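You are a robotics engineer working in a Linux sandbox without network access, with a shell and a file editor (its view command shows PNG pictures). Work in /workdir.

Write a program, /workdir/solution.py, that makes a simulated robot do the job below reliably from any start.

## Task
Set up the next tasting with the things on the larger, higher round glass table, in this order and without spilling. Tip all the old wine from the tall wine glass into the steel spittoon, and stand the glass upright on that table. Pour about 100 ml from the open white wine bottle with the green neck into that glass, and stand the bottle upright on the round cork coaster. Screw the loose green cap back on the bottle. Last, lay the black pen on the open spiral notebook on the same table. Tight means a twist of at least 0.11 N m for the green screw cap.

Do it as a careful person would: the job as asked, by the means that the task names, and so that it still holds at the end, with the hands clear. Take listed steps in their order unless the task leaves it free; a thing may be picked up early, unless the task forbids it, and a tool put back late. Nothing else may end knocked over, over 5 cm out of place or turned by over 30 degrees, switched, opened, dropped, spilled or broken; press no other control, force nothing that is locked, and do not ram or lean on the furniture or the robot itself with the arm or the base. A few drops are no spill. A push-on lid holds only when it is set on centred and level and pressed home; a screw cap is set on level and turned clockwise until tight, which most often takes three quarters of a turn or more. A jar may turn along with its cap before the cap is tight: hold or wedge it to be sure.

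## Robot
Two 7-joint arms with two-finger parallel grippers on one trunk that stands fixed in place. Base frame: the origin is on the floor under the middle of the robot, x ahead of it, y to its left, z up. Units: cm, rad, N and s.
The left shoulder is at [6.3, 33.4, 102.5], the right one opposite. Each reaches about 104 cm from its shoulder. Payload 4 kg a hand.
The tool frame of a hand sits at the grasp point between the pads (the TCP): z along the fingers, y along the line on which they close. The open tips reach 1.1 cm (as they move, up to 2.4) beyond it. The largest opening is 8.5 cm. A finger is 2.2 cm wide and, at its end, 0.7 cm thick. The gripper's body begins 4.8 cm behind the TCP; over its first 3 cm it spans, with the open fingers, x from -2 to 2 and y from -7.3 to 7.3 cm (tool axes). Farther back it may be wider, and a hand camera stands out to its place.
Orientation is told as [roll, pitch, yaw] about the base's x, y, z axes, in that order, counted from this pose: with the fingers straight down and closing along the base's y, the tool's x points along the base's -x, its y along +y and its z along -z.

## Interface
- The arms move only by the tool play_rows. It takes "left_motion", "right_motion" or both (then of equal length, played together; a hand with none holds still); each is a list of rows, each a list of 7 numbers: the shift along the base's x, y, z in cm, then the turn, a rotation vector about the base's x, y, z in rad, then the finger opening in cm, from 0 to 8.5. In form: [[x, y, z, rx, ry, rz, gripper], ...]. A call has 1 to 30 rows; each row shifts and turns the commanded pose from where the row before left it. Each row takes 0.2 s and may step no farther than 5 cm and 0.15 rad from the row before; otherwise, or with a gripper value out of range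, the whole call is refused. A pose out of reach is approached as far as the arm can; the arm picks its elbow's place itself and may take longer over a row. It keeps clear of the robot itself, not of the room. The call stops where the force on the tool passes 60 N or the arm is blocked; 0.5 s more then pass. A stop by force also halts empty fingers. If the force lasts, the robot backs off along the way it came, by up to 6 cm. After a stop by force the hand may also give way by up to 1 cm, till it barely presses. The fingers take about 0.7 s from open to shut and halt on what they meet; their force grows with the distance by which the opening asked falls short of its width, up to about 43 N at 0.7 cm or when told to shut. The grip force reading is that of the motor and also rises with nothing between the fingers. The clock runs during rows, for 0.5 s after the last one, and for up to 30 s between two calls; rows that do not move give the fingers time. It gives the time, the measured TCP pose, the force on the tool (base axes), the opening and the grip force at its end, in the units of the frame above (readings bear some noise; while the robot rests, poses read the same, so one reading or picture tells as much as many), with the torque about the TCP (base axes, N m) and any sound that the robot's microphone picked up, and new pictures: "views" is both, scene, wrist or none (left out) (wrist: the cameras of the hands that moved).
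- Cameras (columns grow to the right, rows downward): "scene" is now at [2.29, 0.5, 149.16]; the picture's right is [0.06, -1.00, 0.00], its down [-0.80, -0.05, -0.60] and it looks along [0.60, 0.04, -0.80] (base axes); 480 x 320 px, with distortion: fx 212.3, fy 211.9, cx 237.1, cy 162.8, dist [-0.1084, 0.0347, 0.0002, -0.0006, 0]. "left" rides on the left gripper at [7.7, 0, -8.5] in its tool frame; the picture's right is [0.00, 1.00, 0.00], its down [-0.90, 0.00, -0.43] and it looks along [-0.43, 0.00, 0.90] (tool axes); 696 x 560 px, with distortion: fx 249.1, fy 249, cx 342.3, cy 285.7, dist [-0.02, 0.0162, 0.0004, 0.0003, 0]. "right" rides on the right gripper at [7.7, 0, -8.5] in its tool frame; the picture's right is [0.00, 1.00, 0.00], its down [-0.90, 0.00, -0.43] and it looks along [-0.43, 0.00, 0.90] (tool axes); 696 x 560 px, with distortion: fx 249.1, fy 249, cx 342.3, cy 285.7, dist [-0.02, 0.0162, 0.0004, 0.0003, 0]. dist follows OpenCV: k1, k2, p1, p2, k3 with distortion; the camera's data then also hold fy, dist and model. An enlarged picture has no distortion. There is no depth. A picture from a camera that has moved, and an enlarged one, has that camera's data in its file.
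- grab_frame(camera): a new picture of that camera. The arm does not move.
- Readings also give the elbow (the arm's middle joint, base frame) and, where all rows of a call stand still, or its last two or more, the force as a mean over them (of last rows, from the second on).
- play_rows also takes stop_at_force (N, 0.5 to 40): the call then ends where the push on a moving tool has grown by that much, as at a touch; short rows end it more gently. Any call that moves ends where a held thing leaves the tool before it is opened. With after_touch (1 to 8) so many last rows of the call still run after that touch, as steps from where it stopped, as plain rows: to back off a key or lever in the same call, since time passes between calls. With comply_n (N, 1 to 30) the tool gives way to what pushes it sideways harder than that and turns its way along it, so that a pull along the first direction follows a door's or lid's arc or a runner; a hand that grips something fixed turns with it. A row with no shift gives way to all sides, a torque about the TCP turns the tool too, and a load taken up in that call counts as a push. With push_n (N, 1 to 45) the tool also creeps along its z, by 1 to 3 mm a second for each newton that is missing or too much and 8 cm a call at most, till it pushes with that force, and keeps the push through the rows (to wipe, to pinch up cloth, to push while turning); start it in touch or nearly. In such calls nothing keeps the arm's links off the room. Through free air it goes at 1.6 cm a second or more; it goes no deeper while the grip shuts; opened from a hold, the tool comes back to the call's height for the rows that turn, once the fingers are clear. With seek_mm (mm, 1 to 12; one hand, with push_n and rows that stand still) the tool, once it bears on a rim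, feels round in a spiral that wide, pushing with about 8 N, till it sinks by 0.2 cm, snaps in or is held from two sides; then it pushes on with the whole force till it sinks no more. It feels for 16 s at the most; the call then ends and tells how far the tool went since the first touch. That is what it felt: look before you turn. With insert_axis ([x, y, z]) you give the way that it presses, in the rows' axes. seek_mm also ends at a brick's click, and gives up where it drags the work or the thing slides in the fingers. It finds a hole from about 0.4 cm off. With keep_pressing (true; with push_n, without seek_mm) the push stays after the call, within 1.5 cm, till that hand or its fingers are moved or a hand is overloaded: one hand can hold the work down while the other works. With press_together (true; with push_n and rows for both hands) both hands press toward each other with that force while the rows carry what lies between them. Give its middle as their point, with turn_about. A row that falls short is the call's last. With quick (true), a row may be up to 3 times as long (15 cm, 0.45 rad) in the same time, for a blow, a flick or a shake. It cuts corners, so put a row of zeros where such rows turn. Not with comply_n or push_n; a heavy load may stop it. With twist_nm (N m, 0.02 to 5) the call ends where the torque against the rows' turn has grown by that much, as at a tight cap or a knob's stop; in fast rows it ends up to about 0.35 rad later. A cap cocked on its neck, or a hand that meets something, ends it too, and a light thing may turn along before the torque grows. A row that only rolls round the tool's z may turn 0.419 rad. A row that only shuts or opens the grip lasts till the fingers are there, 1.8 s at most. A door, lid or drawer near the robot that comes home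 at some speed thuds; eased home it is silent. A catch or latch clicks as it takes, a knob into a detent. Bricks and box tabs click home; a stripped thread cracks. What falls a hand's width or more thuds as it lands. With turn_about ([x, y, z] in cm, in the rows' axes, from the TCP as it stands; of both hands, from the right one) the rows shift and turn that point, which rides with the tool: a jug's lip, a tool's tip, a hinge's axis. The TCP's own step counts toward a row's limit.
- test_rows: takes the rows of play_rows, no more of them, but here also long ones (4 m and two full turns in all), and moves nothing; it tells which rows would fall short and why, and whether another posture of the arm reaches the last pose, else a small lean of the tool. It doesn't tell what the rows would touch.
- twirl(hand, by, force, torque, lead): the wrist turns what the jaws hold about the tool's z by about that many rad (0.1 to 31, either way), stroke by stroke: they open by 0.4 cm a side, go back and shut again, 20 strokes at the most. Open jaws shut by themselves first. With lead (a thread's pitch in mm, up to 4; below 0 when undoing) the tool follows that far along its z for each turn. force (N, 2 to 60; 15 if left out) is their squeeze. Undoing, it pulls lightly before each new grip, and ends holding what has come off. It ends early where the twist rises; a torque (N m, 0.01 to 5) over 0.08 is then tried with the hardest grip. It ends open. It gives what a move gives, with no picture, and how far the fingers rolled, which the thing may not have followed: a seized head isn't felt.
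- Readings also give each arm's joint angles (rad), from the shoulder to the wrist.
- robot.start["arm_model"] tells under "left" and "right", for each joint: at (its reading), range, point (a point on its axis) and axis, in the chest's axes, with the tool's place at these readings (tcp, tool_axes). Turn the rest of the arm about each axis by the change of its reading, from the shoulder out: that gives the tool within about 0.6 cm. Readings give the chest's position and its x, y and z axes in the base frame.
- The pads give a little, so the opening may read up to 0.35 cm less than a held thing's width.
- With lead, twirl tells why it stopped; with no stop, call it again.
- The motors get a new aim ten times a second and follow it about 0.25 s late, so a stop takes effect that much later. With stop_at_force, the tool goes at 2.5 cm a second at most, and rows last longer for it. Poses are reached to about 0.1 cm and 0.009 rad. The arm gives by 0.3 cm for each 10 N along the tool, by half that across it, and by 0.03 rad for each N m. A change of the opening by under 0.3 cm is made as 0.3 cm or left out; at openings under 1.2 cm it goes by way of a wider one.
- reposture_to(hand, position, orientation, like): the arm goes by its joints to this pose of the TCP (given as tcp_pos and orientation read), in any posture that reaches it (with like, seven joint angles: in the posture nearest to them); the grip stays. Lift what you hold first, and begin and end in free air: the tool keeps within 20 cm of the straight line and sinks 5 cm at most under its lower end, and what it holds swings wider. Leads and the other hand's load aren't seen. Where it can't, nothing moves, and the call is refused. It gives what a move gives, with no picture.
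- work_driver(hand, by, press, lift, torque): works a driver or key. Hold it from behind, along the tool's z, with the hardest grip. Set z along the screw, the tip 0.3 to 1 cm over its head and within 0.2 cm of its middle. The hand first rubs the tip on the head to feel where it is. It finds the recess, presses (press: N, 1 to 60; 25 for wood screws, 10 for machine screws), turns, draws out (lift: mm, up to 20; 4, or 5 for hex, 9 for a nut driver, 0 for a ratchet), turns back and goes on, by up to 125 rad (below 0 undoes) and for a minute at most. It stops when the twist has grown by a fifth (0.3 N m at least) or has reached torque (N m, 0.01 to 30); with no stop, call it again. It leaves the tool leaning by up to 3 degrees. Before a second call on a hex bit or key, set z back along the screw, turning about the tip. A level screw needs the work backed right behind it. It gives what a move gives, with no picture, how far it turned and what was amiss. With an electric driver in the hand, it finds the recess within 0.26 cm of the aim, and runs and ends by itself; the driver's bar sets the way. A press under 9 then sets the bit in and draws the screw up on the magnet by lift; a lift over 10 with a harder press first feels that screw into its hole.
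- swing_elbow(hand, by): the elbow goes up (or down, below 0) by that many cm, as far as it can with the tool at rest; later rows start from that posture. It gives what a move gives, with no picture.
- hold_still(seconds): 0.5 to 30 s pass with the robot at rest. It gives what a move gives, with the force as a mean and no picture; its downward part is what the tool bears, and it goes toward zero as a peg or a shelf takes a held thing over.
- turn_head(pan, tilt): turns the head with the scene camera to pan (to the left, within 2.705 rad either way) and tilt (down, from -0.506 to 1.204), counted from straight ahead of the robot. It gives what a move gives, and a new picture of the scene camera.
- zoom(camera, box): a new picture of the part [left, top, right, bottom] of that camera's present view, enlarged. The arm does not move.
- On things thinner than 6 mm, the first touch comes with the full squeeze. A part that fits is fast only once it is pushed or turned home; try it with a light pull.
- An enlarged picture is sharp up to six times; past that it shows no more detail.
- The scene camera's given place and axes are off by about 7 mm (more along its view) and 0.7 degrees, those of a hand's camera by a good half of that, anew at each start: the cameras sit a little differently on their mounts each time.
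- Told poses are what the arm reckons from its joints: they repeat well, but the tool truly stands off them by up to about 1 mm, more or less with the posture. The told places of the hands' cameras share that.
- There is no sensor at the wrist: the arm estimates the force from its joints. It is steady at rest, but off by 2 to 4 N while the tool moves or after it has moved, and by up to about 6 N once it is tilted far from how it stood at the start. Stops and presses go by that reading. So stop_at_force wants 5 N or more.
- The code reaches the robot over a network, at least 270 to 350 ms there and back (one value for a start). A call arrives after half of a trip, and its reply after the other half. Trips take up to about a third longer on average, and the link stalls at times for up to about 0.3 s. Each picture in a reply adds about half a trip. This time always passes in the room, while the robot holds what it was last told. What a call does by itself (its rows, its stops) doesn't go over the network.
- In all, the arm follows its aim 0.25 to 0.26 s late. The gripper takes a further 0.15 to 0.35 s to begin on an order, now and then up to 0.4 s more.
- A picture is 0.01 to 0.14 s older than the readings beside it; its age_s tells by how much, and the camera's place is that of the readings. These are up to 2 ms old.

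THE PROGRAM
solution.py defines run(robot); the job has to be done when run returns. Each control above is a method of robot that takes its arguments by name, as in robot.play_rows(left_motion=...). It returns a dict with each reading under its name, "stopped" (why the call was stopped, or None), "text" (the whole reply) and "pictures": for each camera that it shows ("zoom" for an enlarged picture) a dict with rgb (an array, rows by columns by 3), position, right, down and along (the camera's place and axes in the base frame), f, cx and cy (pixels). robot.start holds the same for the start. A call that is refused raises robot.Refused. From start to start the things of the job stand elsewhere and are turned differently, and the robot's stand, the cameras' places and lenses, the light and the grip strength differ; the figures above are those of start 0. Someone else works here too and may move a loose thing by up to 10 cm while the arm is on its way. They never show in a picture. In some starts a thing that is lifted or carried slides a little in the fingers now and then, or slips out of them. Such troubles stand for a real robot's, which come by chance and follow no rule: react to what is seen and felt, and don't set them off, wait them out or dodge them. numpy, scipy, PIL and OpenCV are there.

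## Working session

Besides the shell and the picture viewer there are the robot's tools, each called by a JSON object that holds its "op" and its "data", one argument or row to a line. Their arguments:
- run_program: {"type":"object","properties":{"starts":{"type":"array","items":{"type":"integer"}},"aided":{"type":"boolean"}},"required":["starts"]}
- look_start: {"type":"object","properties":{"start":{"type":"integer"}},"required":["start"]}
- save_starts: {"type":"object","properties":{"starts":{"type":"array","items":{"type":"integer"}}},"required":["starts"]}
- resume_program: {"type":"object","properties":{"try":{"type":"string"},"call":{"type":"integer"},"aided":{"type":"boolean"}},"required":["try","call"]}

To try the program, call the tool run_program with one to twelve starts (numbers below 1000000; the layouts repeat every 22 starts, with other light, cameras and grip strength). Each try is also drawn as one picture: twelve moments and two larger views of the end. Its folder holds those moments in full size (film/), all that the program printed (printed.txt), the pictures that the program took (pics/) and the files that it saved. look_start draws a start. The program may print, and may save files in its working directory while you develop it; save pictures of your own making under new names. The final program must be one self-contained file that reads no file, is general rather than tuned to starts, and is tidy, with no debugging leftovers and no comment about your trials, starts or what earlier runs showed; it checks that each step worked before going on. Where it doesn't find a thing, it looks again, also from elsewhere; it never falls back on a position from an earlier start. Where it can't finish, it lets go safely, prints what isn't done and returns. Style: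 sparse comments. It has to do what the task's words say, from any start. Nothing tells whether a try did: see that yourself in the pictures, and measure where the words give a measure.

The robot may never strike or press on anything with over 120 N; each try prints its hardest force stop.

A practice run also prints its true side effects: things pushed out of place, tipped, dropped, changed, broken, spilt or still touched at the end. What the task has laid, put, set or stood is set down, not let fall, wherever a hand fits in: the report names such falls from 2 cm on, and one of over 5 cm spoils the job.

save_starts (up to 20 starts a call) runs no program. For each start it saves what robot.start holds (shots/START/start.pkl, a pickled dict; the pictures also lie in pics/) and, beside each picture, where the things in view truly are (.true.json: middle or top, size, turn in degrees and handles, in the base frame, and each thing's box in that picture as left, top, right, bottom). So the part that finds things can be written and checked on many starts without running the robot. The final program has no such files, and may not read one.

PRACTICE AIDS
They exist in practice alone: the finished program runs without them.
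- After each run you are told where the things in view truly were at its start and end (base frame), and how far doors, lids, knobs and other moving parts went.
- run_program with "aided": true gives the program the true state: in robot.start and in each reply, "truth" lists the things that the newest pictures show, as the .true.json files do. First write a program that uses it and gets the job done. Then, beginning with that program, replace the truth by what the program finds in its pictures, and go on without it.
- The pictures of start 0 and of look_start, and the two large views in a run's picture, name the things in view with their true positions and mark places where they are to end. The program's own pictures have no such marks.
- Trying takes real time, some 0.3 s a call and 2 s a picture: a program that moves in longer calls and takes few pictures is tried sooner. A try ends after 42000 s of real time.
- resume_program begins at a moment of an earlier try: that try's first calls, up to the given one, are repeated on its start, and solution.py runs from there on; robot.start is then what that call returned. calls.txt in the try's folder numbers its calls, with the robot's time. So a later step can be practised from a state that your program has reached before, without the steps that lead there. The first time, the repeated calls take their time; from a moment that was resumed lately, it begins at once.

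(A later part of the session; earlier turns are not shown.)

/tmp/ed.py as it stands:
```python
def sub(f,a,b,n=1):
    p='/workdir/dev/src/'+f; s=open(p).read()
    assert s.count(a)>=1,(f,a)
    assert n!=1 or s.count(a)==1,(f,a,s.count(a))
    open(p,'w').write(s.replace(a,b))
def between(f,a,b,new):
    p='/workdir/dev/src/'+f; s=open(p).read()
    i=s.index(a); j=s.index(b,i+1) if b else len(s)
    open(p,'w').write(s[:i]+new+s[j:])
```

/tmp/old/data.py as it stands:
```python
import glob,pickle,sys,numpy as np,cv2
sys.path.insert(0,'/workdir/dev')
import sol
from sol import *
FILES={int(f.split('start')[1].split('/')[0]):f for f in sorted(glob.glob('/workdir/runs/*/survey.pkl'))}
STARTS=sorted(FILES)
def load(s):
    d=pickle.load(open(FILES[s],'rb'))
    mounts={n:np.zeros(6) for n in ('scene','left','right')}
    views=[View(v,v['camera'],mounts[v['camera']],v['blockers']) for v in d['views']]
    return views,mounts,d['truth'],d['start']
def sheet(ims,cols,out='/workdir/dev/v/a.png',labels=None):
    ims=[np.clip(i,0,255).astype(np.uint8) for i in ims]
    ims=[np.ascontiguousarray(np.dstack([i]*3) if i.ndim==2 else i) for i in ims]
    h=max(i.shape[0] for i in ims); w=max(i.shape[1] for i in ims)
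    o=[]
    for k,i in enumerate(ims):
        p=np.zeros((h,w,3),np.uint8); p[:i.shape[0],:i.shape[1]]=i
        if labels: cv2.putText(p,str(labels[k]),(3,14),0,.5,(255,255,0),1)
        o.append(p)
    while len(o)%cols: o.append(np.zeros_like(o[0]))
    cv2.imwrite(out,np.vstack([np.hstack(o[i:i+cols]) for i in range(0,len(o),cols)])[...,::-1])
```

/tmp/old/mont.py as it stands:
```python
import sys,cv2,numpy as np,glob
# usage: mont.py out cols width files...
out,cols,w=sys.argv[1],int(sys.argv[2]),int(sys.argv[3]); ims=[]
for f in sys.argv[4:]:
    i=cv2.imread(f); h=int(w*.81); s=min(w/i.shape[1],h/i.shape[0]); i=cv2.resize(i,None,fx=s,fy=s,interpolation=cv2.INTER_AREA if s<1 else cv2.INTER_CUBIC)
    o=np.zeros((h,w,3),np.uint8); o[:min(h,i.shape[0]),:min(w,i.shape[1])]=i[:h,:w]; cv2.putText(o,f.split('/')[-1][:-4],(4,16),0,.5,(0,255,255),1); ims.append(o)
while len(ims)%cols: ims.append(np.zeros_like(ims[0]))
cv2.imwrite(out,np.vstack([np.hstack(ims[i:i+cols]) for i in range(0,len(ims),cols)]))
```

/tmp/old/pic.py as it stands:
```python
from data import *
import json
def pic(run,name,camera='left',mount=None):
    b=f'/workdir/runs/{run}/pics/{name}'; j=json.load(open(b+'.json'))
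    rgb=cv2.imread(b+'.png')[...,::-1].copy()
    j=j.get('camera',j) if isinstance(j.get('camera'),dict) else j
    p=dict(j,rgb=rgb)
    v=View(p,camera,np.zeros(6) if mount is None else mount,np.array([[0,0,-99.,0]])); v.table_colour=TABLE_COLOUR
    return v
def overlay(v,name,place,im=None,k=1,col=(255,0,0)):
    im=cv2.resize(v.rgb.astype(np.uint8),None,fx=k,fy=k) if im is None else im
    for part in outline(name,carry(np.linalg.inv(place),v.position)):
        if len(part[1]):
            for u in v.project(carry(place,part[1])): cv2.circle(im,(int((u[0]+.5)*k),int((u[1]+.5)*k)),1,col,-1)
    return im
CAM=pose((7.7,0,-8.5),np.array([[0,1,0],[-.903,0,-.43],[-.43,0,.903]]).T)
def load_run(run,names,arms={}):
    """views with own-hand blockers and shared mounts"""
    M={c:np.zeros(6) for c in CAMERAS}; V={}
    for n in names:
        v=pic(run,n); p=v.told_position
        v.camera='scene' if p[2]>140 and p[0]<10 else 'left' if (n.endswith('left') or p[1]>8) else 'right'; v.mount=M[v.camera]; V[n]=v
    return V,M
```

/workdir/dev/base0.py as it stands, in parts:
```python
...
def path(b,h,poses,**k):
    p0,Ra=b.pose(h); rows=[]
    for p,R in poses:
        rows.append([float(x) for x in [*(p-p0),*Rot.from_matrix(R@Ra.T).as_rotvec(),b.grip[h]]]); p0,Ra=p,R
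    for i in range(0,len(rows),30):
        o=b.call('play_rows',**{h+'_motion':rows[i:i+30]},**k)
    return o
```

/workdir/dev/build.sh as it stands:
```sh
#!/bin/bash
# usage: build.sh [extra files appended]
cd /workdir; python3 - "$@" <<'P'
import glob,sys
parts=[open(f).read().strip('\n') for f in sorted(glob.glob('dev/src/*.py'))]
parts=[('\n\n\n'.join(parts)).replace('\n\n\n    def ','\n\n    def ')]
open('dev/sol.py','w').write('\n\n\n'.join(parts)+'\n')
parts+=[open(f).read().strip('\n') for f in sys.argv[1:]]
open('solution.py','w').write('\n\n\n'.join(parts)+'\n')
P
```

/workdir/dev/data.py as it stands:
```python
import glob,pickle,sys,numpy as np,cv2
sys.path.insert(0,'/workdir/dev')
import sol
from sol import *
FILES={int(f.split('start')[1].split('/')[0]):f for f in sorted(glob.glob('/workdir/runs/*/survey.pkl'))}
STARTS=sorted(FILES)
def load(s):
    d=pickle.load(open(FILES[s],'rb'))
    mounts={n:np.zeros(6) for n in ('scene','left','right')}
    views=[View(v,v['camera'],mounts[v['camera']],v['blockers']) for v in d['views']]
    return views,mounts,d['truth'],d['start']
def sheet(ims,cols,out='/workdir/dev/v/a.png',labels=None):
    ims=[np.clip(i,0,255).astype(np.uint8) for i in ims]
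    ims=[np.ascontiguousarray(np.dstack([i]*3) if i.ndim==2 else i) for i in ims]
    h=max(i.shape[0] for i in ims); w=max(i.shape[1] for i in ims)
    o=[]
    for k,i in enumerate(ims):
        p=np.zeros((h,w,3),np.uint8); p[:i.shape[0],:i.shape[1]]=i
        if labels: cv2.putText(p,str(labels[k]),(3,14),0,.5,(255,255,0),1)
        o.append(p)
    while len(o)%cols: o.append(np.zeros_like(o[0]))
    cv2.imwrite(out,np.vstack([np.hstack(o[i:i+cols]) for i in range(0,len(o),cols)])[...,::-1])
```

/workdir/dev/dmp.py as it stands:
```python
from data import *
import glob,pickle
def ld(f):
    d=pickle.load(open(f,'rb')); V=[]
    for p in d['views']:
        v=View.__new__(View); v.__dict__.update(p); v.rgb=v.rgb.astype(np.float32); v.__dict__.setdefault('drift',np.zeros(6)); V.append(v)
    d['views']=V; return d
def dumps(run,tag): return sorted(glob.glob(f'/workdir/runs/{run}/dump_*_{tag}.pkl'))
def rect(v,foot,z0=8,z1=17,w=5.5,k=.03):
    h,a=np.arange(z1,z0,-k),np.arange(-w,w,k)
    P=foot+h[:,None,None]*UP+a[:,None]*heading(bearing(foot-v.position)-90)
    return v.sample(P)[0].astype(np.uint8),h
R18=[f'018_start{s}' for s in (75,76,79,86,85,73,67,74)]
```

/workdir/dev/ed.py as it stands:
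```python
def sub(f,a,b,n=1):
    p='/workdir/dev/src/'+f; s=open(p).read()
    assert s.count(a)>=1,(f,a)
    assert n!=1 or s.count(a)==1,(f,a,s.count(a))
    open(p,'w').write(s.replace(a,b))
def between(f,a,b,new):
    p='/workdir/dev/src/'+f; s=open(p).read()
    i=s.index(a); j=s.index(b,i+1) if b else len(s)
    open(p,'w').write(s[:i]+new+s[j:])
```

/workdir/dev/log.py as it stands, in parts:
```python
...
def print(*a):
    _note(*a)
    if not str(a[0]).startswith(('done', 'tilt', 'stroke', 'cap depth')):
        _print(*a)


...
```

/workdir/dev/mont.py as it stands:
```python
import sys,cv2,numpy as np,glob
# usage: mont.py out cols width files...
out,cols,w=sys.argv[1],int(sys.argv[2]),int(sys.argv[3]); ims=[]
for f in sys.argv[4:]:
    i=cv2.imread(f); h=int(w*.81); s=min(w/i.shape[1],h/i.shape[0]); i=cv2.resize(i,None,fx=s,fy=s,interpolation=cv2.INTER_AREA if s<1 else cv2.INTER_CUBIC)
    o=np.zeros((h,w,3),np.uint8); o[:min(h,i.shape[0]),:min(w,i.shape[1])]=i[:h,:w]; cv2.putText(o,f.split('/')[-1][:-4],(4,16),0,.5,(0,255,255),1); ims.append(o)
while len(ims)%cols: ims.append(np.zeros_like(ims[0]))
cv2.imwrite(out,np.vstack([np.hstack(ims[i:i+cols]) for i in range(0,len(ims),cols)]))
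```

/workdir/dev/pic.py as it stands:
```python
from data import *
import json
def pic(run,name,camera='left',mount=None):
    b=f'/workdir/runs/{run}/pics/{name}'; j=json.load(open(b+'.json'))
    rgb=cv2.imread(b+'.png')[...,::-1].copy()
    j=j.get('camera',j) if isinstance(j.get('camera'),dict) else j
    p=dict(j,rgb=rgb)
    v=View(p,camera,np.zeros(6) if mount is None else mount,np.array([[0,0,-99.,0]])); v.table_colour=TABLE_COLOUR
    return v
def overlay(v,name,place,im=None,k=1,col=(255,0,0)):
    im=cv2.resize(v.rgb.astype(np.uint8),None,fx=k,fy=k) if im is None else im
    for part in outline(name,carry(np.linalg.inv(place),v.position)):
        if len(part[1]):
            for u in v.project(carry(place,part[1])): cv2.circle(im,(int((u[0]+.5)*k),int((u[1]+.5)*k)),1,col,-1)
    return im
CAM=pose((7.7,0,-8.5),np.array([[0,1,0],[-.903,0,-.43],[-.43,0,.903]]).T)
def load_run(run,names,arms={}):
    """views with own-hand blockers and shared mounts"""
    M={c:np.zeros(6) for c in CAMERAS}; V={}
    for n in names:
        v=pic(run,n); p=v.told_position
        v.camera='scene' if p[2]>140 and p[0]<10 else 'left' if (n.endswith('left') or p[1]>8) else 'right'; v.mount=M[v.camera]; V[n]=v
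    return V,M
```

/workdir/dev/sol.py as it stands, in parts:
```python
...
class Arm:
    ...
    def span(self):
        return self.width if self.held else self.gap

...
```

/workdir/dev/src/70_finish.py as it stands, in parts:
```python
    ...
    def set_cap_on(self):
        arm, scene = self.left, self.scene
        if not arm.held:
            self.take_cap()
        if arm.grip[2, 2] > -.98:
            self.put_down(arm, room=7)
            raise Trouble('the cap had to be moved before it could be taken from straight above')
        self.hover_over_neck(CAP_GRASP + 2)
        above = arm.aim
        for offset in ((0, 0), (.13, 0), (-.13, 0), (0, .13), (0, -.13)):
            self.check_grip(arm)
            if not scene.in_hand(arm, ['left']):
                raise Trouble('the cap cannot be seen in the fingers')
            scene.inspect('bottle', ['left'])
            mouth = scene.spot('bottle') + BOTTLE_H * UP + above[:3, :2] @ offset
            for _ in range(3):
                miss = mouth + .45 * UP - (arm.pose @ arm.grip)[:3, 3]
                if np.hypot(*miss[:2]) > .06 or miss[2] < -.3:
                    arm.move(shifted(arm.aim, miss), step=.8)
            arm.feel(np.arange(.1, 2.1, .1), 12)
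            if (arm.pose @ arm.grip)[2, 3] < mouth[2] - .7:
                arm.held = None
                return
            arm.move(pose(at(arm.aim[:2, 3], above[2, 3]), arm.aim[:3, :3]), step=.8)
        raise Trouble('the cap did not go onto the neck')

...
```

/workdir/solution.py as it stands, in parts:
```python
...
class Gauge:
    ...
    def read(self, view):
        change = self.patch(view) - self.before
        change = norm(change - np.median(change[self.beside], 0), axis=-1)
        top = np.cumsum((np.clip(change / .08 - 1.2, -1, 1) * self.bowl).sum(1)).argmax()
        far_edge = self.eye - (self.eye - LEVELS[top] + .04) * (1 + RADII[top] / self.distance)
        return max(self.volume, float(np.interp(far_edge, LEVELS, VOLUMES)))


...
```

```bash
cd /workdir; cmp solution.py dev/solution_029.py && echo same; cd dev; python3 vol.py 032_start155:38.9,-3.9 032_start157:49.8,-10.9 032_start161:47.0,-8.7 032_start165:35.2,-18.3 032_start167:30.1,-3.1 032_start168:50.0,-15.5; sed -n 135,250p ../runs/032_start157/calls.txt | tr '\n' ';'; ls ../runs/032_start157/pics | grep png | tr '\n' ' '
```

```text
same
032_start155 fit 0.79 line 94 faint 95 later [93, 93] , with about 94 ml in the glass.
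032_start157 fit 0.82 line 88 faint 89 later [90, 88] , with about 91 ml in the glass.
032_start161 fit 0.94 line 103 faint 104 later [0, 0]  with about 103 ml in the glass.
032_start165 fit 0.85 line 105 faint 103 later [104, 104]  with about 107 ml in the glass.
032_start167 fit 0.79 line 92 faint 95 later [0, 0] , with about 92 ml in the glass.
032_start168 fit 0.97 line 106 faint 103 later [102, 101]  with about 103 ml in the glass.
135 189.4 s zoom;136 190.2 s zoom;137 190.6 s grab_frame;138 191.0 s grab_frame;139 192.2 s test_rows;140 196.6 s play_rows;141 196.9 s zoom;142 197.3 s grab_frame;143 197.8 s grab_frame;144 198.4 s zoom;145 198.8 s zoom;146 202.1 s play_rows;147 203.7 s play_rows;148 205.7 s play_rows;149 207.7 s play_rows;150 208.0 s zoom;151 208.4 s zoom;152 211.8 s play_rows;153 217.2 s reposture_to;154 222.6 s reposture_to;155 225.4 s play_rows;156 230.0 s play_rows;157 235.4 s reposture_to;158 240.8 s reposture_to;159 243.6 s play_rows;160 243.8 s zoom;161 244.3 s zoom;162 244.7 s zoom;163 245.5 s test_rows;164 249.0 s play_rows;165 249.3 s zoom;166 249.7 s grab_frame;167 250.2 s zoom;168 250.8 s zoom;169 251.2 s zoom;170 254.2 s play_rows;171 256.2 s play_rows;172 258.0 s play_rows;173 259.0 s test_rows;174 265.8 s play_rows;175 266.1 s zoom;176 266.5 s zoom;177 268.3 s play_rows;178 269.2 s play_rows;179 270.2 s play_rows;180 274.0 s play_rows;181 275.8 s play_rows;182 276.1 s zoom;183 276.6 s zoom;184 278.3 s play_rows;185 282.1 s play_rows;186 283.8 s play_rows;187 284.1 s zoom;188 284.6 s zoom;189 286.3 s play_rows;190 287.3 s play_rows;191 291.4 s play_rows;192 293.2 s play_rows;193 293.5 s zoom;194 293.9 s zoom;195 295.7 s play_rows;196 299.6 s play_rows;197 301.4 s play_rows;198 301.6 s zoom;199 302.1 s zoom;200 303.8 s play_rows;201 307.9 s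 play_rows;202 309.6 s play_rows;203 310.4 s test_rows;204 311.4 s play_rows;205 311.7 s zoom;206 312.2 s zoom;207 313.9 s play_rows;208 317.9 s play_rows;209 319.7 s play_rows;210 319.9 s zoom;211 320.4 s zoom;212 322.2 s play_rows;213 326.4 s play_rows;214 328.2 s play_rows;215 328.5 s zoom;216 328.9 s zoom;217 330.7 s play_rows;218 335.5 s play_rows;219 343.9 s play_rows;220 344.2 s zoom;221 344.6 s zoom;222 346.6 s play_rows;223 351.1 s play_rows;224 353.0 s play_rows;225 356.7 s play_rows;226 357.0 s zoom;227 357.4 s zoom;228 361.3 s play_rows;229 361.5 s zoom;230 362.0 s zoom;231 364.1 s play_rows;232 365.9 s play_rows;233 371.5 s play_rows;234 371.8 s zoom;235 372.2 s zoom;236 372.6 s zoom;237 373.8 s zoom;238 374.2 s zoom;239 374.7 s zoom;240 375.5 s test_rows;241 378.7 s play_rows;242 379.0 s zoom;243 379.4 s zoom;244 379.8 s grab_frame;245 380.4 s zoom;246 380.9 s zoom;247 383.8 s play_rows;248 385.4 s play_rows;249 387.2 s play_rows;250 387.8 s test_rows;000_left.png 000_right.png 000_scene.png 001_zoom.png 002_zoom.png 003_zoom.png 010_zoom.png 011_zoom.png 012_zoom.png 013_zoom.png 015_zoom.png 016_zoom.png 029_zoom.png 030_zoom.png 031_right.png 032_zoom.png 034_zoom.png 039_zoom.png 040_zoom.png 041_right.png 045_zoom.png 046_zoom.png 047_zoom.png 048_right.png 049_zoom.png 050_zoom.png 051_zoom.png 052_zoom.png 061_zoom.png 062_zoom.png 063_zoom.png 064_right.png 065_zoom.png 069_zoom.png 070_zoom.png 071_right.png 076_zoom.png 077_zoom.png 078_zoom.png 079_zoom.png 080_zoom.png 081_right.png 085_zoom.png 086_left.png 087_right.png 088_zoom.png 089_zoom.png 094_zoom.png 095_left.png 096_zoom.png 097_zoom.png 098_left.png 099_right.png 105_zoom.png 106_left.png 107_right.png 110_zoom.png 111_zoom.png 112_zoom.png 113_zoom.png 115_zoom.png 117_zoom.png 120_zoom.png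 122_zoom.png 124_zoom.png 126_zoom.png 128_zoom.png 131_zoom.png 133_zoom.png 135_zoom.png 137_zoom.png 139_zoom.png 141_zoom.png 144_zoom.png 146_zoom.png 148_zoom.png 150_zoom.png 153_zoom.png 156_zoom.png 157_left.png 158_zoom.png 159_zoom.png 160_left.png 161_right.png 164_zoom.png 165_left.png 166_right.png 167_zoom.png 169_zoom.png 174_zoom.png 175_zoom.png 187_zoom.png 188_zoom.png 189_zoom.png 192_zoom.png 193_left.png 194_zoom.png 195_zoom.png 196_zoom.png 203_zoom.png 204_zoom.png 211_zoom.png 212_zoom.png 217_zoom.png 218_zoom.png 223_zoom.png 224_zoom.png 229_zoom.png 230_zoom.png 236_zoom.png 237_zoom.png 242_zoom.png 243_zoom.png 247_zoom.png 248_zoom.png 253_zoom.png 254_zoom.png 260_zoom.png 261_zoom.png 263_zoom.png 264_zoom.png 268_zoom.png 269_zoom.png 270_zoom.png 271_zoom.png 272_zoom.png 273_zoom.png 277_zoom.png 278_zoom.png 279_right.png 280_zoom.png 281_zoom.png 287_zoom.png 288_zoom.png 289_right.png 295_zoom.png 296_zoom.png 297_zoom.png 298_zoom.png 299_right.png 303_zoom.png 304_left.png 305_zoom.png 306_zoom.png 307_zoom.png 314_zoom.png 315_left.png 316_zoom.png 317_left.png 318_zoom.png 322_zoom.png 324_zoom.png 325_zoom.png 326_zoom.png 330_zoom.png 331_zoom.png 332_right.png 333_zoom.png 334_zoom.png 340_zoom.png 341_zoom.png 342_right.png 347_zoom.png 348_zoom.png 350_zoom.png 352_zoom.png 353_zoom.png 
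```

View /workdir/dev/v/a.png

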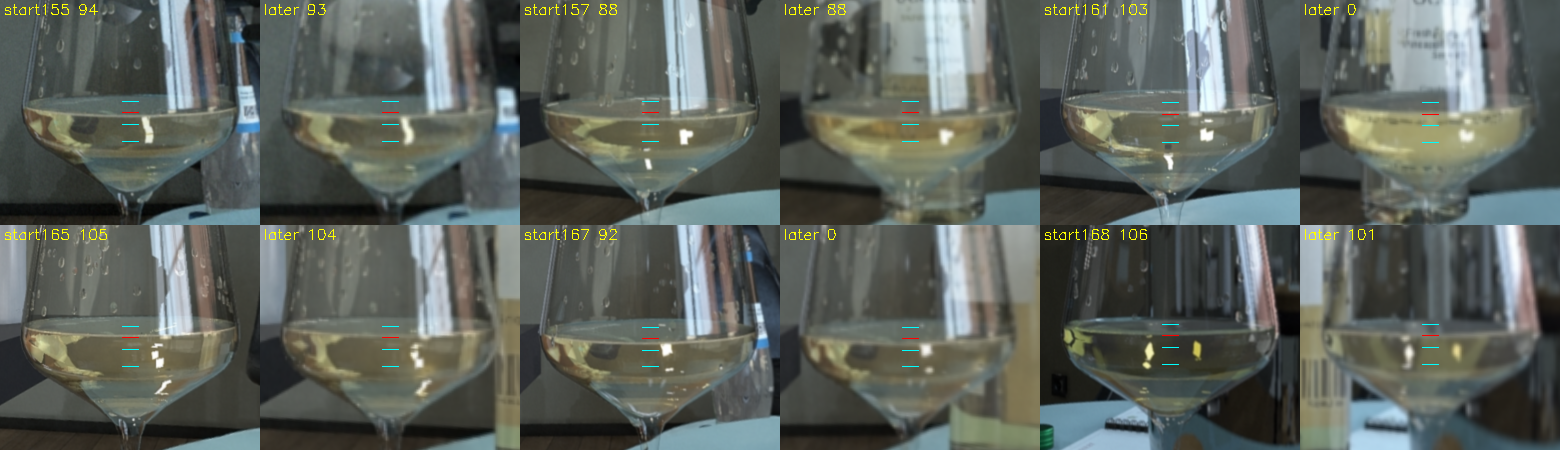

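View /workdir/runs/032_start157/film.png

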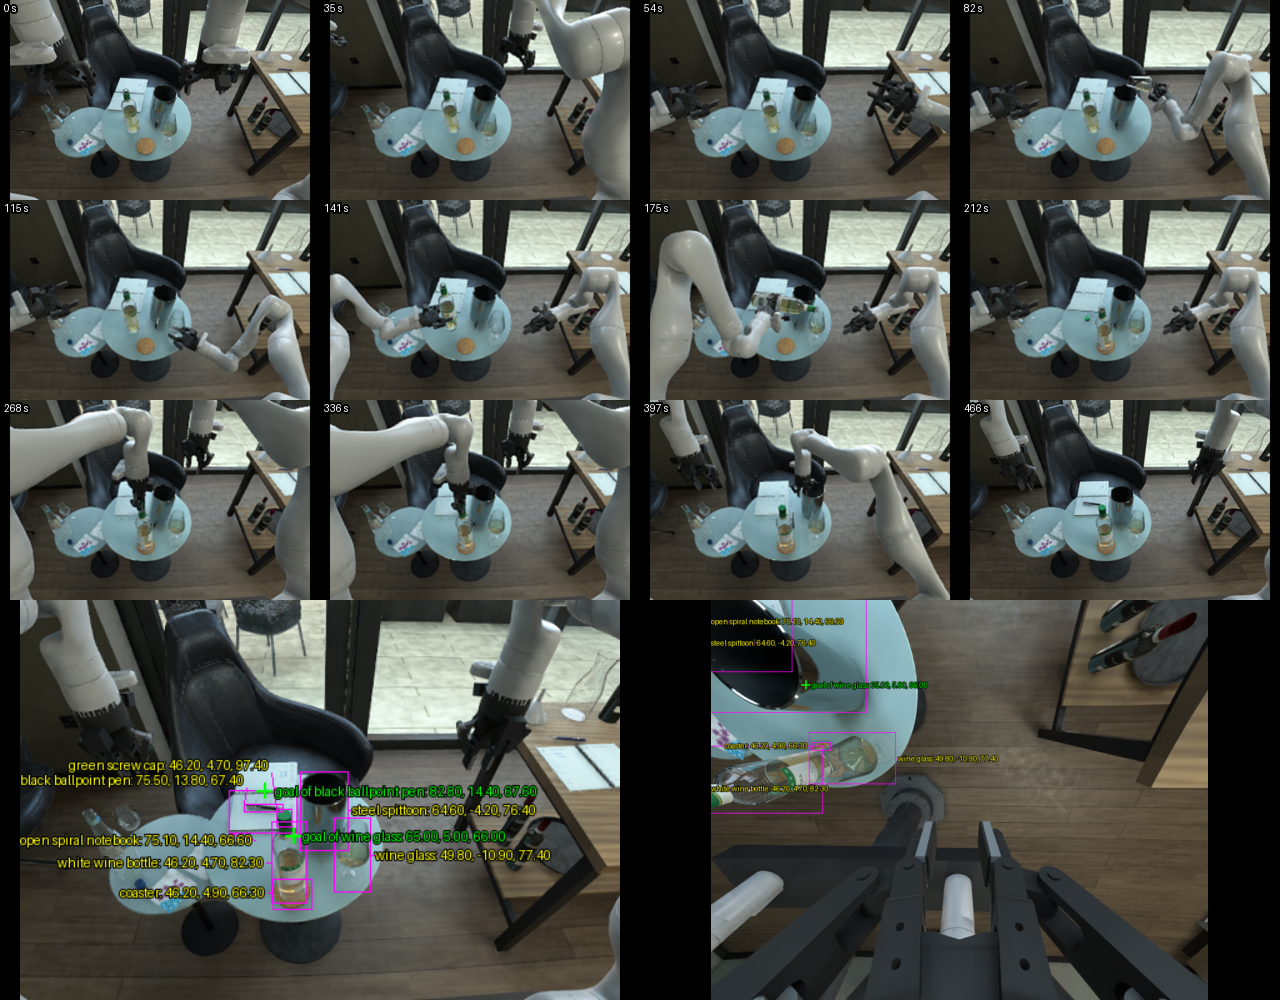

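```bash
cd /workdir; p=runs/032_start157/pics; python3 dev/mont.py dev/v/a.png 4 440 $p/{203,204,211,212,217,218,223,224,229,230,236,237,242,243,247,248}_zoom.png; python3 dev/mont.py dev/v/b.png 4 440 $p/{187,271,277,287,297,303,305,314,316,324,330,340}_zoom.png; cd dev; python3 - <<'E'
from pic import *
for n in '203 204 211 212 217 218 223 224 229 230 236 237 242 243 247 248'.split():
    v=pic('032_start157',n+'_zoom'); print(n,v.told_position.round(2),v.focal.round())
E
```

```text
203 [ 48.13  12.7  111.13] [913. 913.]
204 [ 48.13  12.7  111.16] [1429. 1429.]
211 [ 48.09  12.52 111.14] [918. 918.]
212 [ 48.09  12.52 111.13] [1424. 1424.]
217 [ 48.1   12.76 111.09] [928. 928.]
218 [ 48.1   12.76 111.09] [1429. 1429.]
223 [ 48.03  12.49 111.18] [928. 928.]
224 [ 48.03  12.49 111.16] [1439. 1439.]
229 [ 48.21  12.52 111.15] [928. 928.]
230 [ 48.21  12.51 111.14] [1438. 1438.]
236 [ 47.97  12.67 111.16] [933. 933.]
237 [ 47.97  12.67 111.17] [1429. 1429.]
242 [ 48.09  12.55 111.16] [933. 933.]
243 [ 48.09  12.55 111.15] [1429. 1429.]
247 [ 48.16  12.68 111.15] [928. 928.]
248 [ 48.16  12.68 111.14] [1439. 1439.]
```

View /workdir/dev/v/a.png

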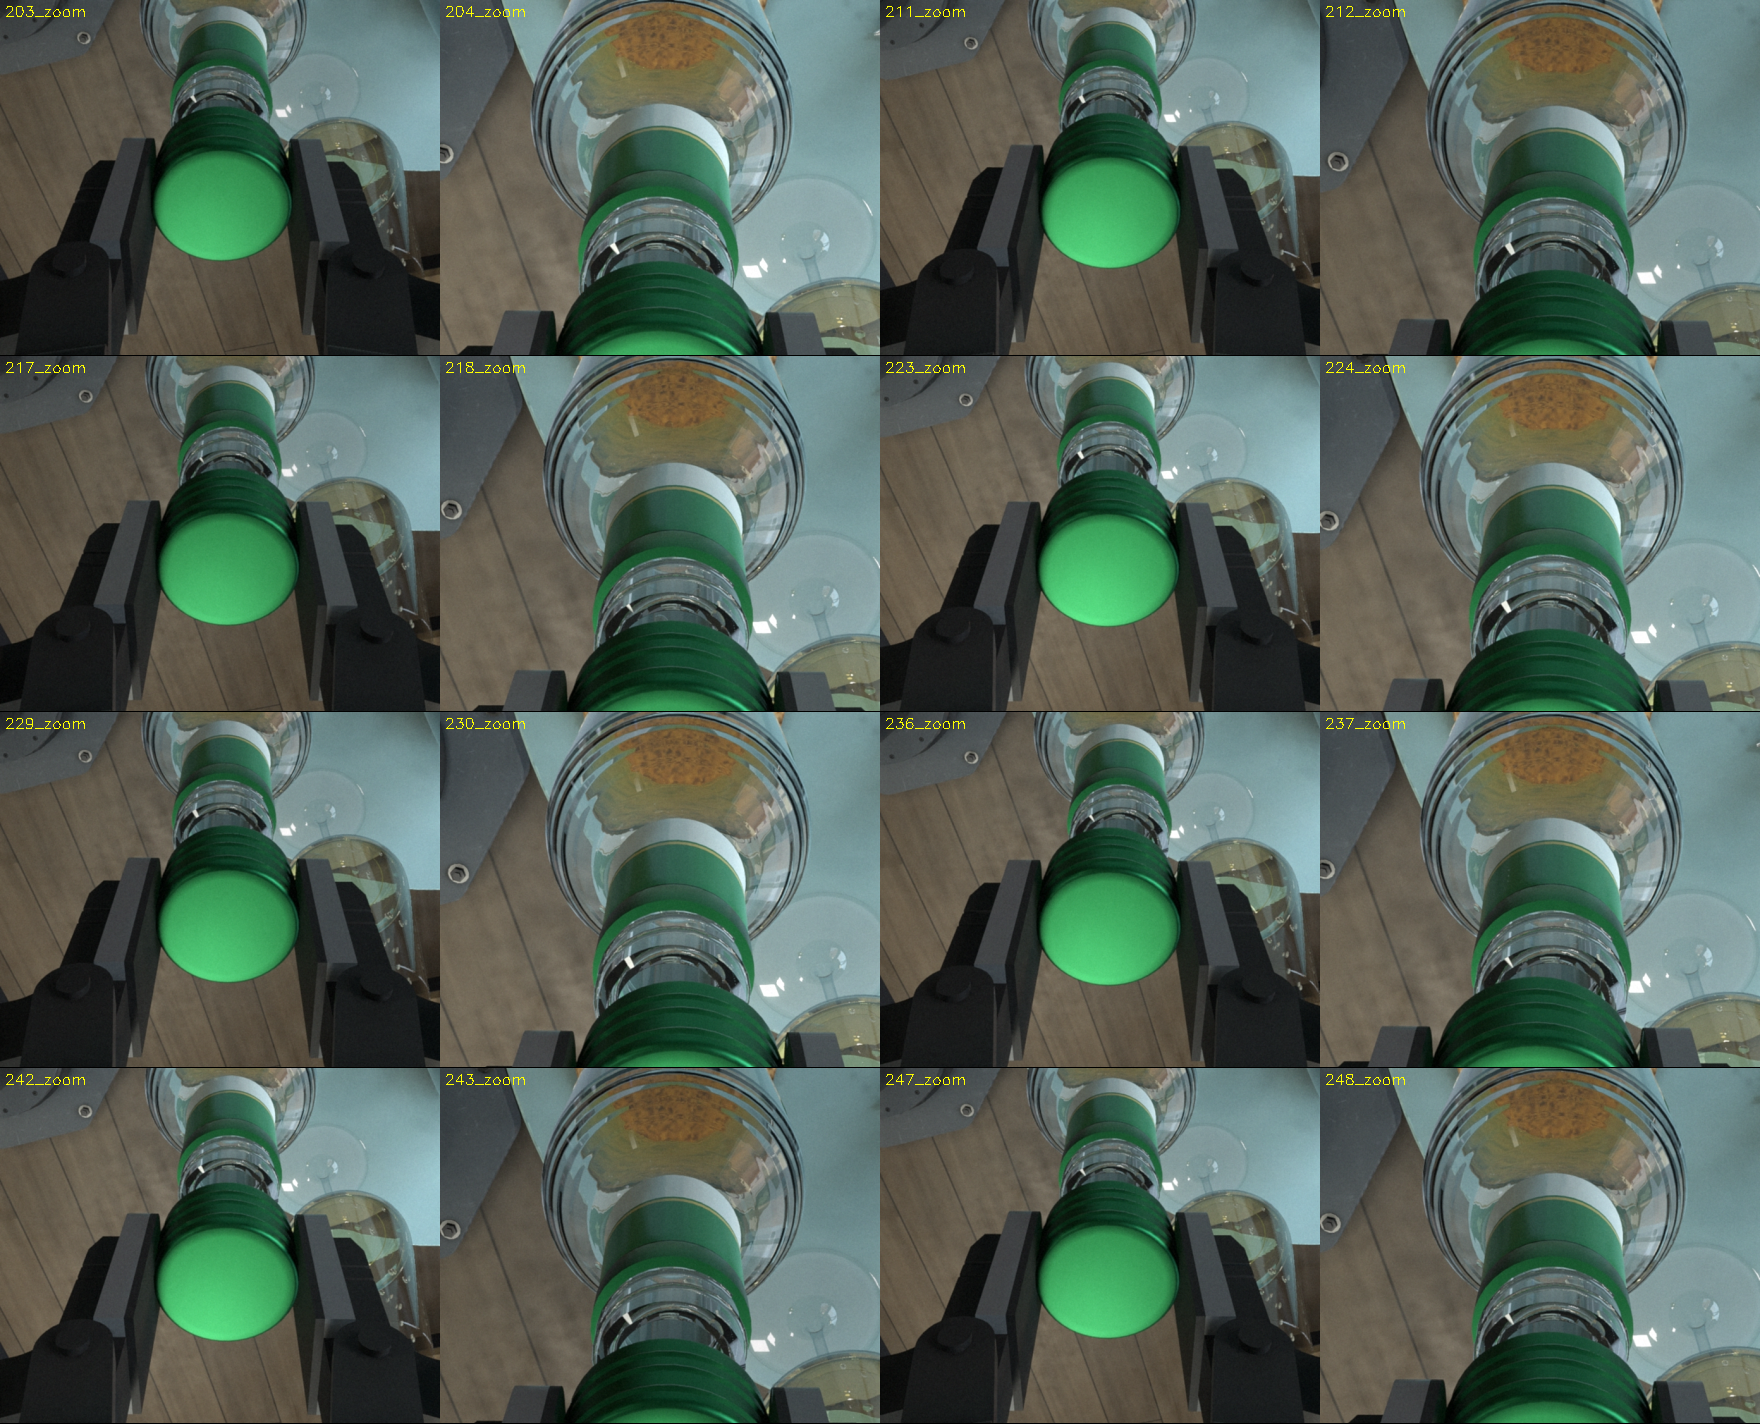

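View /workdir/dev/v/b.png

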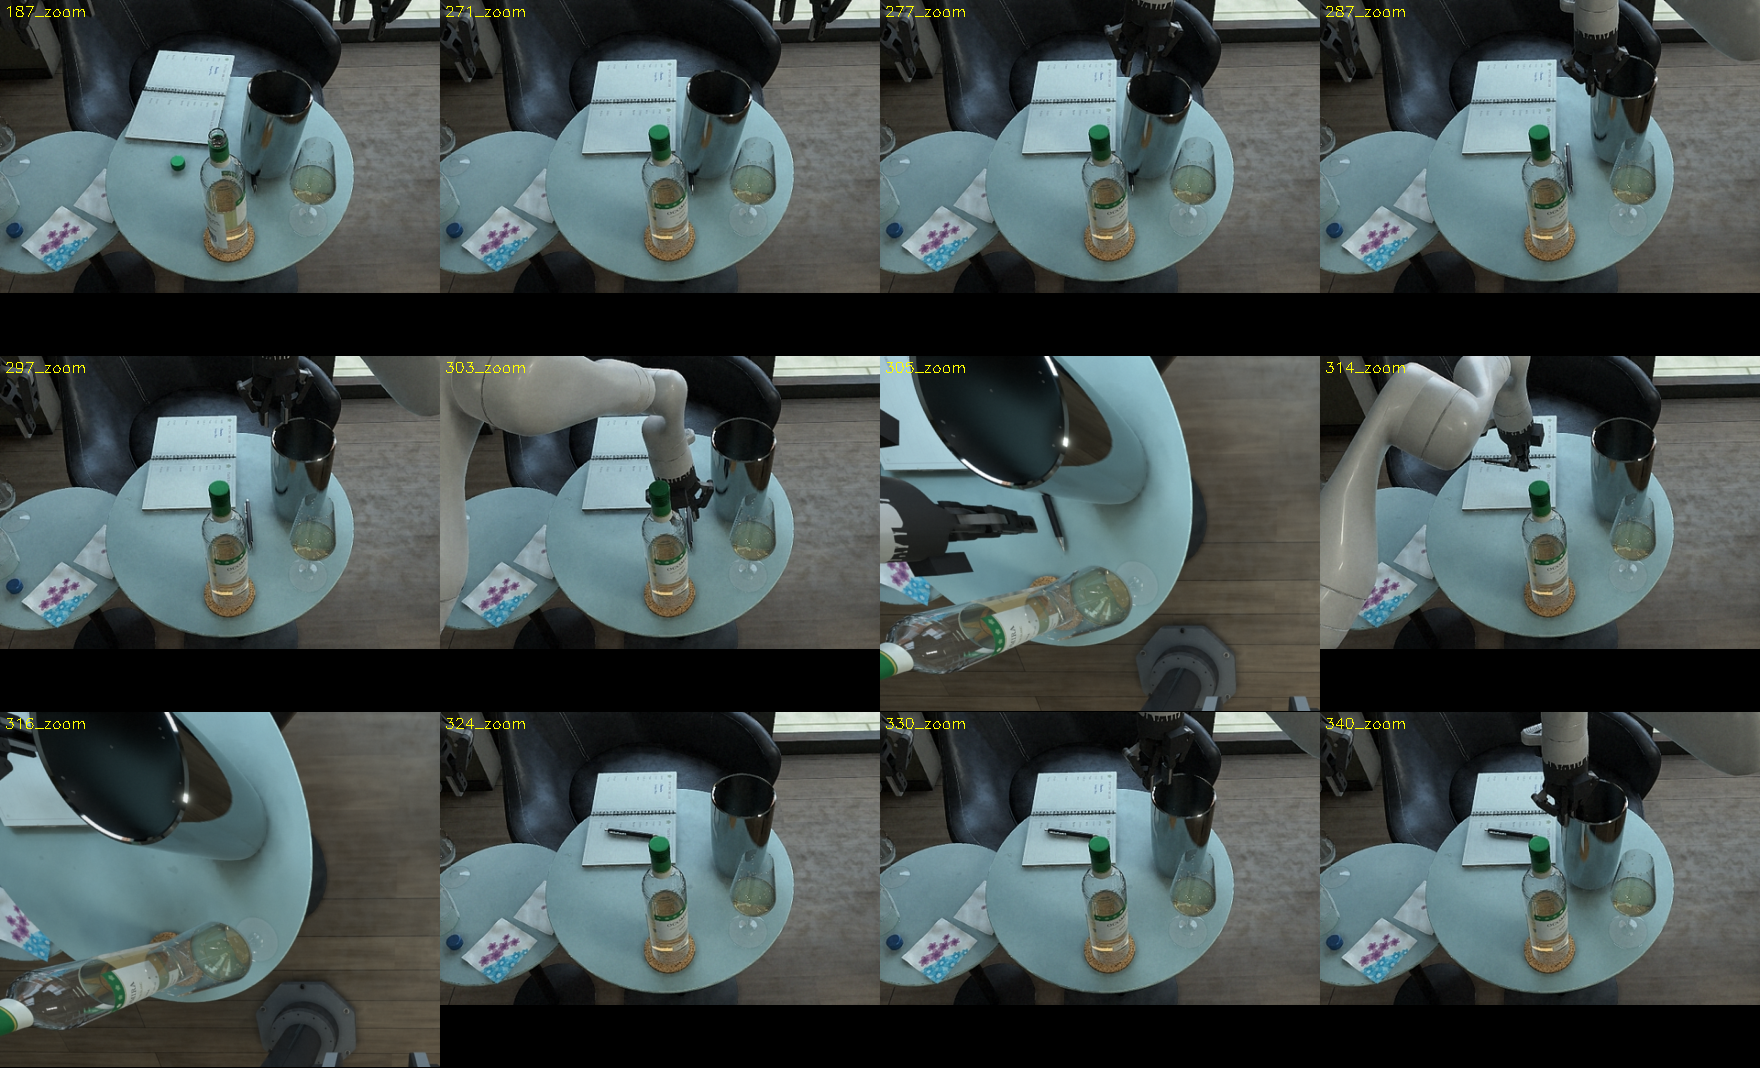

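```bash
cd /workdir/dev; cat > g22.py <<'E'
import os,re
for run in sorted(r for r in os.listdir('/workdir/runs') if r[:3] in ('026','027','028','030','031','032')):
    C=[l.split() for l in open(f'/workdir/runs/{run}/calls.txt')]; T=[float(c[1]) for c in C]; K=[c[3] for c in C]
    rp=[i for i,k in enumerate(K) if k=='reposture_to' and T[i]>170]
    if not rp: continue
    s=''.join({'zoom':'z','grab_frame':'z','play_rows':'p','test_rows':'t'}.get(k,'r') for k in K)
    m=re.compile(r'ppptp((?:t?p?zzp+)+)').search(s,rp[-1] if rp[-1]<rp[0]+12 else rp[0])
    a,b=m.span(1); print(run,' '.join('|' if s[i]=='z' and s[i-1]!='z' else '' if s[i]!='p' else f'{T[i]-T[i-1]:.1f}' for i in range(a,b)).replace('  ',' '))
E
python3 g22.py; grep -h "left" ../runs/025_start110/log.txt | grep -n "stop_at_force': 12" | cut -c1-330 | head
```

```text
026_start132 | 1.8 4.8 8.4 | 2.1 4.6 1.4 3.7 | 3.9 | 2.0 1.9 5.7
026_start133 | 2.0 4.8 8.5 | 2.2 4.6 1.6 3.8 | 4.0 | 2.1 1.9 5.6
026_start134 1.8 | 1.9 1.1 4.9 8.5 | 2.1 4.7 1.7 3.7 | 4.0 | 2.1 1.8 5.7
026_start135 | 1.8 1.0 5.0 8.4 | 2.1 4.6 2.1 3.7 | 3.9 | 2.0 1.8 5.8
027_start136 1.6 | 2.0 1.0 3.9 2.1 | 2.0 3.7 2.0 | 2.0 4.8 8.5 | 3.7 | 2.0 4.5 2.1 3.7 | 2.5 1.8 5.5
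027_start137 | 1.9 1.1 4.9 8.4 | 3.7 | 2.2 4.7 2.0 3.8 | 2.1 1.9 5.8
027_start138 | 1.8 1.1 4.8 8.5 | 2.1 4.7 1.6 3.8 | 3.9 | 2.0 1.8 5.7
027_start139 | 1.9 4.8 8.5 | 4.0 | 2.0 4.5 1.5 3.7 | 2.0 2.0 5.7
027_start140 | 2.1 4.0 2.1 | 2.3 4.1 2.3 | 2.1 4.8 8.6 | 2.2 4.6 2.1 3.8 | 4.0 | 2.3 2.0 6.1
027_start141 1.6 | 1.8 4.8 8.4 | 3.9 | 2.2 4.4 1.9 3.8 | 2.3 1.8 5.6
028_start143 | 1.8 1.0 1.0 4.8 8.4 | 2.0 4.6 2.1 3.7 | 3.9 | 2.0 1.8 6.0
028_start144 | 1.9 1.1 3.6 1.9 | 1.9 4.8 8.5 | 2.3 4.6 2.0 3.7 | 4.0 | 2.1 1.9 6.1
028_start145 | 2.1 1.0 4.9 8.4 | 4.0 | 2.1 4.5 2.1 3.8 | 2.2 1.9 5.6
028_start146 | 1.8 4.9 8.4 | 2.2 4.7 2.0 3.8 | 4.0 | 2.3 1.9 5.7
028_start147 1.9 | 1.9 4.8 8.5 | 2.2 4.7 2.2 3.7 | 3.9 | 2.2 2.0 5.7
030_start139 | 1.8 4.9 8.4 | 3.9 | 2.0 4.5 1.7 3.7 | 2.3 1.8 5.7
030_start142 | 1.8 1.0 4.8 8.5 | 3.7 | 2.2 4.5 2.1 3.8 | 2.3 2.0 6.2
031_start148 | 1.9 4.9 8.5 | 2.1 4.5 1.8 3.7 | 3.9 | 2.2 1.8 6.0
031_start149 1.6 | 1.9 4.9 8.5 | 3.7 | 2.1 4.6 1.7 3.8 | 2.0 1.9 5.3
031_start151 1.6 | 1.7 1.1 4.8 8.5 | 2.2 4.7 1.6 3.7 | 3.9 | 2.0 1.8 5.6
031_start152 | 1.9 4.8 8.5 | 2.1 4.6 2.0 3.8 | 3.9 | 2.1 1.9 6.4
031_start153 1.8 | 1.7 4.9 8.4 | 2.0 4.6 2.0 3.7 | 4.0 | 2.2 1.8 5.6
031_start164 | 1.9 4.9 8.8 | 2.1 4.5 2.2 3.9 | 4.0 | 2.4 1.9 6.5
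032_start155 | 1.8 1.1 1.0 4.9 8.4 | 2.0 4.7 1.6 3.8 | 4.0 | 2.2 1.8 5.7
032_start157 | 1.8 0.9 1.0 3.8 1.8 | 1.7 3.8 1.7 | 1.7 1.0 4.1 1.8 | 1.8 3.9 1.8 | 1.7 4.1 1.7 1.0 | 1.7 4.0 1.8 | 1.8 4.2 1.8 | 1.8 4.8 8.4 | 2.0 4.5 1.9 3.7 | 3.9 | 2.1 1.8 5.6
032_start161 | 1.8 4.9 8.5 | 3.9 | 2.0 4.5 1.4 3.8 | 2.2 2.0 5.7
032_start165 | 1.9 1.1 4.8 8.5 | 1.9 4.7 1.7 3.8 | 4.0 | 2.1 1.9 6.1
032_start167 | 1.8 4.9 8.5 | 4.0 | 2.1 4.5 1.6 3.8 | 2.2 1.8 5.8
032_start168 | 1.8 4.9 8.4 | 2.0 4.7 2.2 3.7 | 4.0 | 2.0 1.8 5.7
74:173 play_rows cpu 0.0 wall 59.2 t 271.8 left rows 20 p [55.22,-5.55,99.64] o [-0.0,0.0,-1.84] f [2.5,-0.3,6.1] m [0.1,0.47,-0.03] g 3.16 q [0.74,0.83,0.24,0.75,-0.18,1.58,-1.88] {'stop_at_force': 12}
```

```bash
cd /workdir/dev; cat > /tmp/e.py <<'E'
import sys; sys.path.insert(0,'/workdir/dev')
from ed import *
sub('70_finish.py',"for offset in ((0, 0), (.13, 0), (-.13, 0), (0, .13), (0, -.13)):","for offset in ((0, 0), (-.14, 0), (.14, 0), (-.28, 0), (.28, 0), (0, .14), (0, -.14)):")
E
python3 /tmp/e.py; ./build.sh; cd ..; diff dev/solution_029.py solution.py; awk 'length>120' solution.py | wc -l; python3 -c "import ast;ast.parse(open('solution.py').read())" && cp solution.py dev/solution_033.py
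```

```text
1808c1808
<         for offset in ((0, 0), (.13, 0), (-.13, 0), (0, .13), (0, -.13)):
---
>         for offset in ((0, 0), (-.14, 0), (.14, 0), (-.28, 0), (.28, 0), (0, .14), (0, -.14)):
0
```

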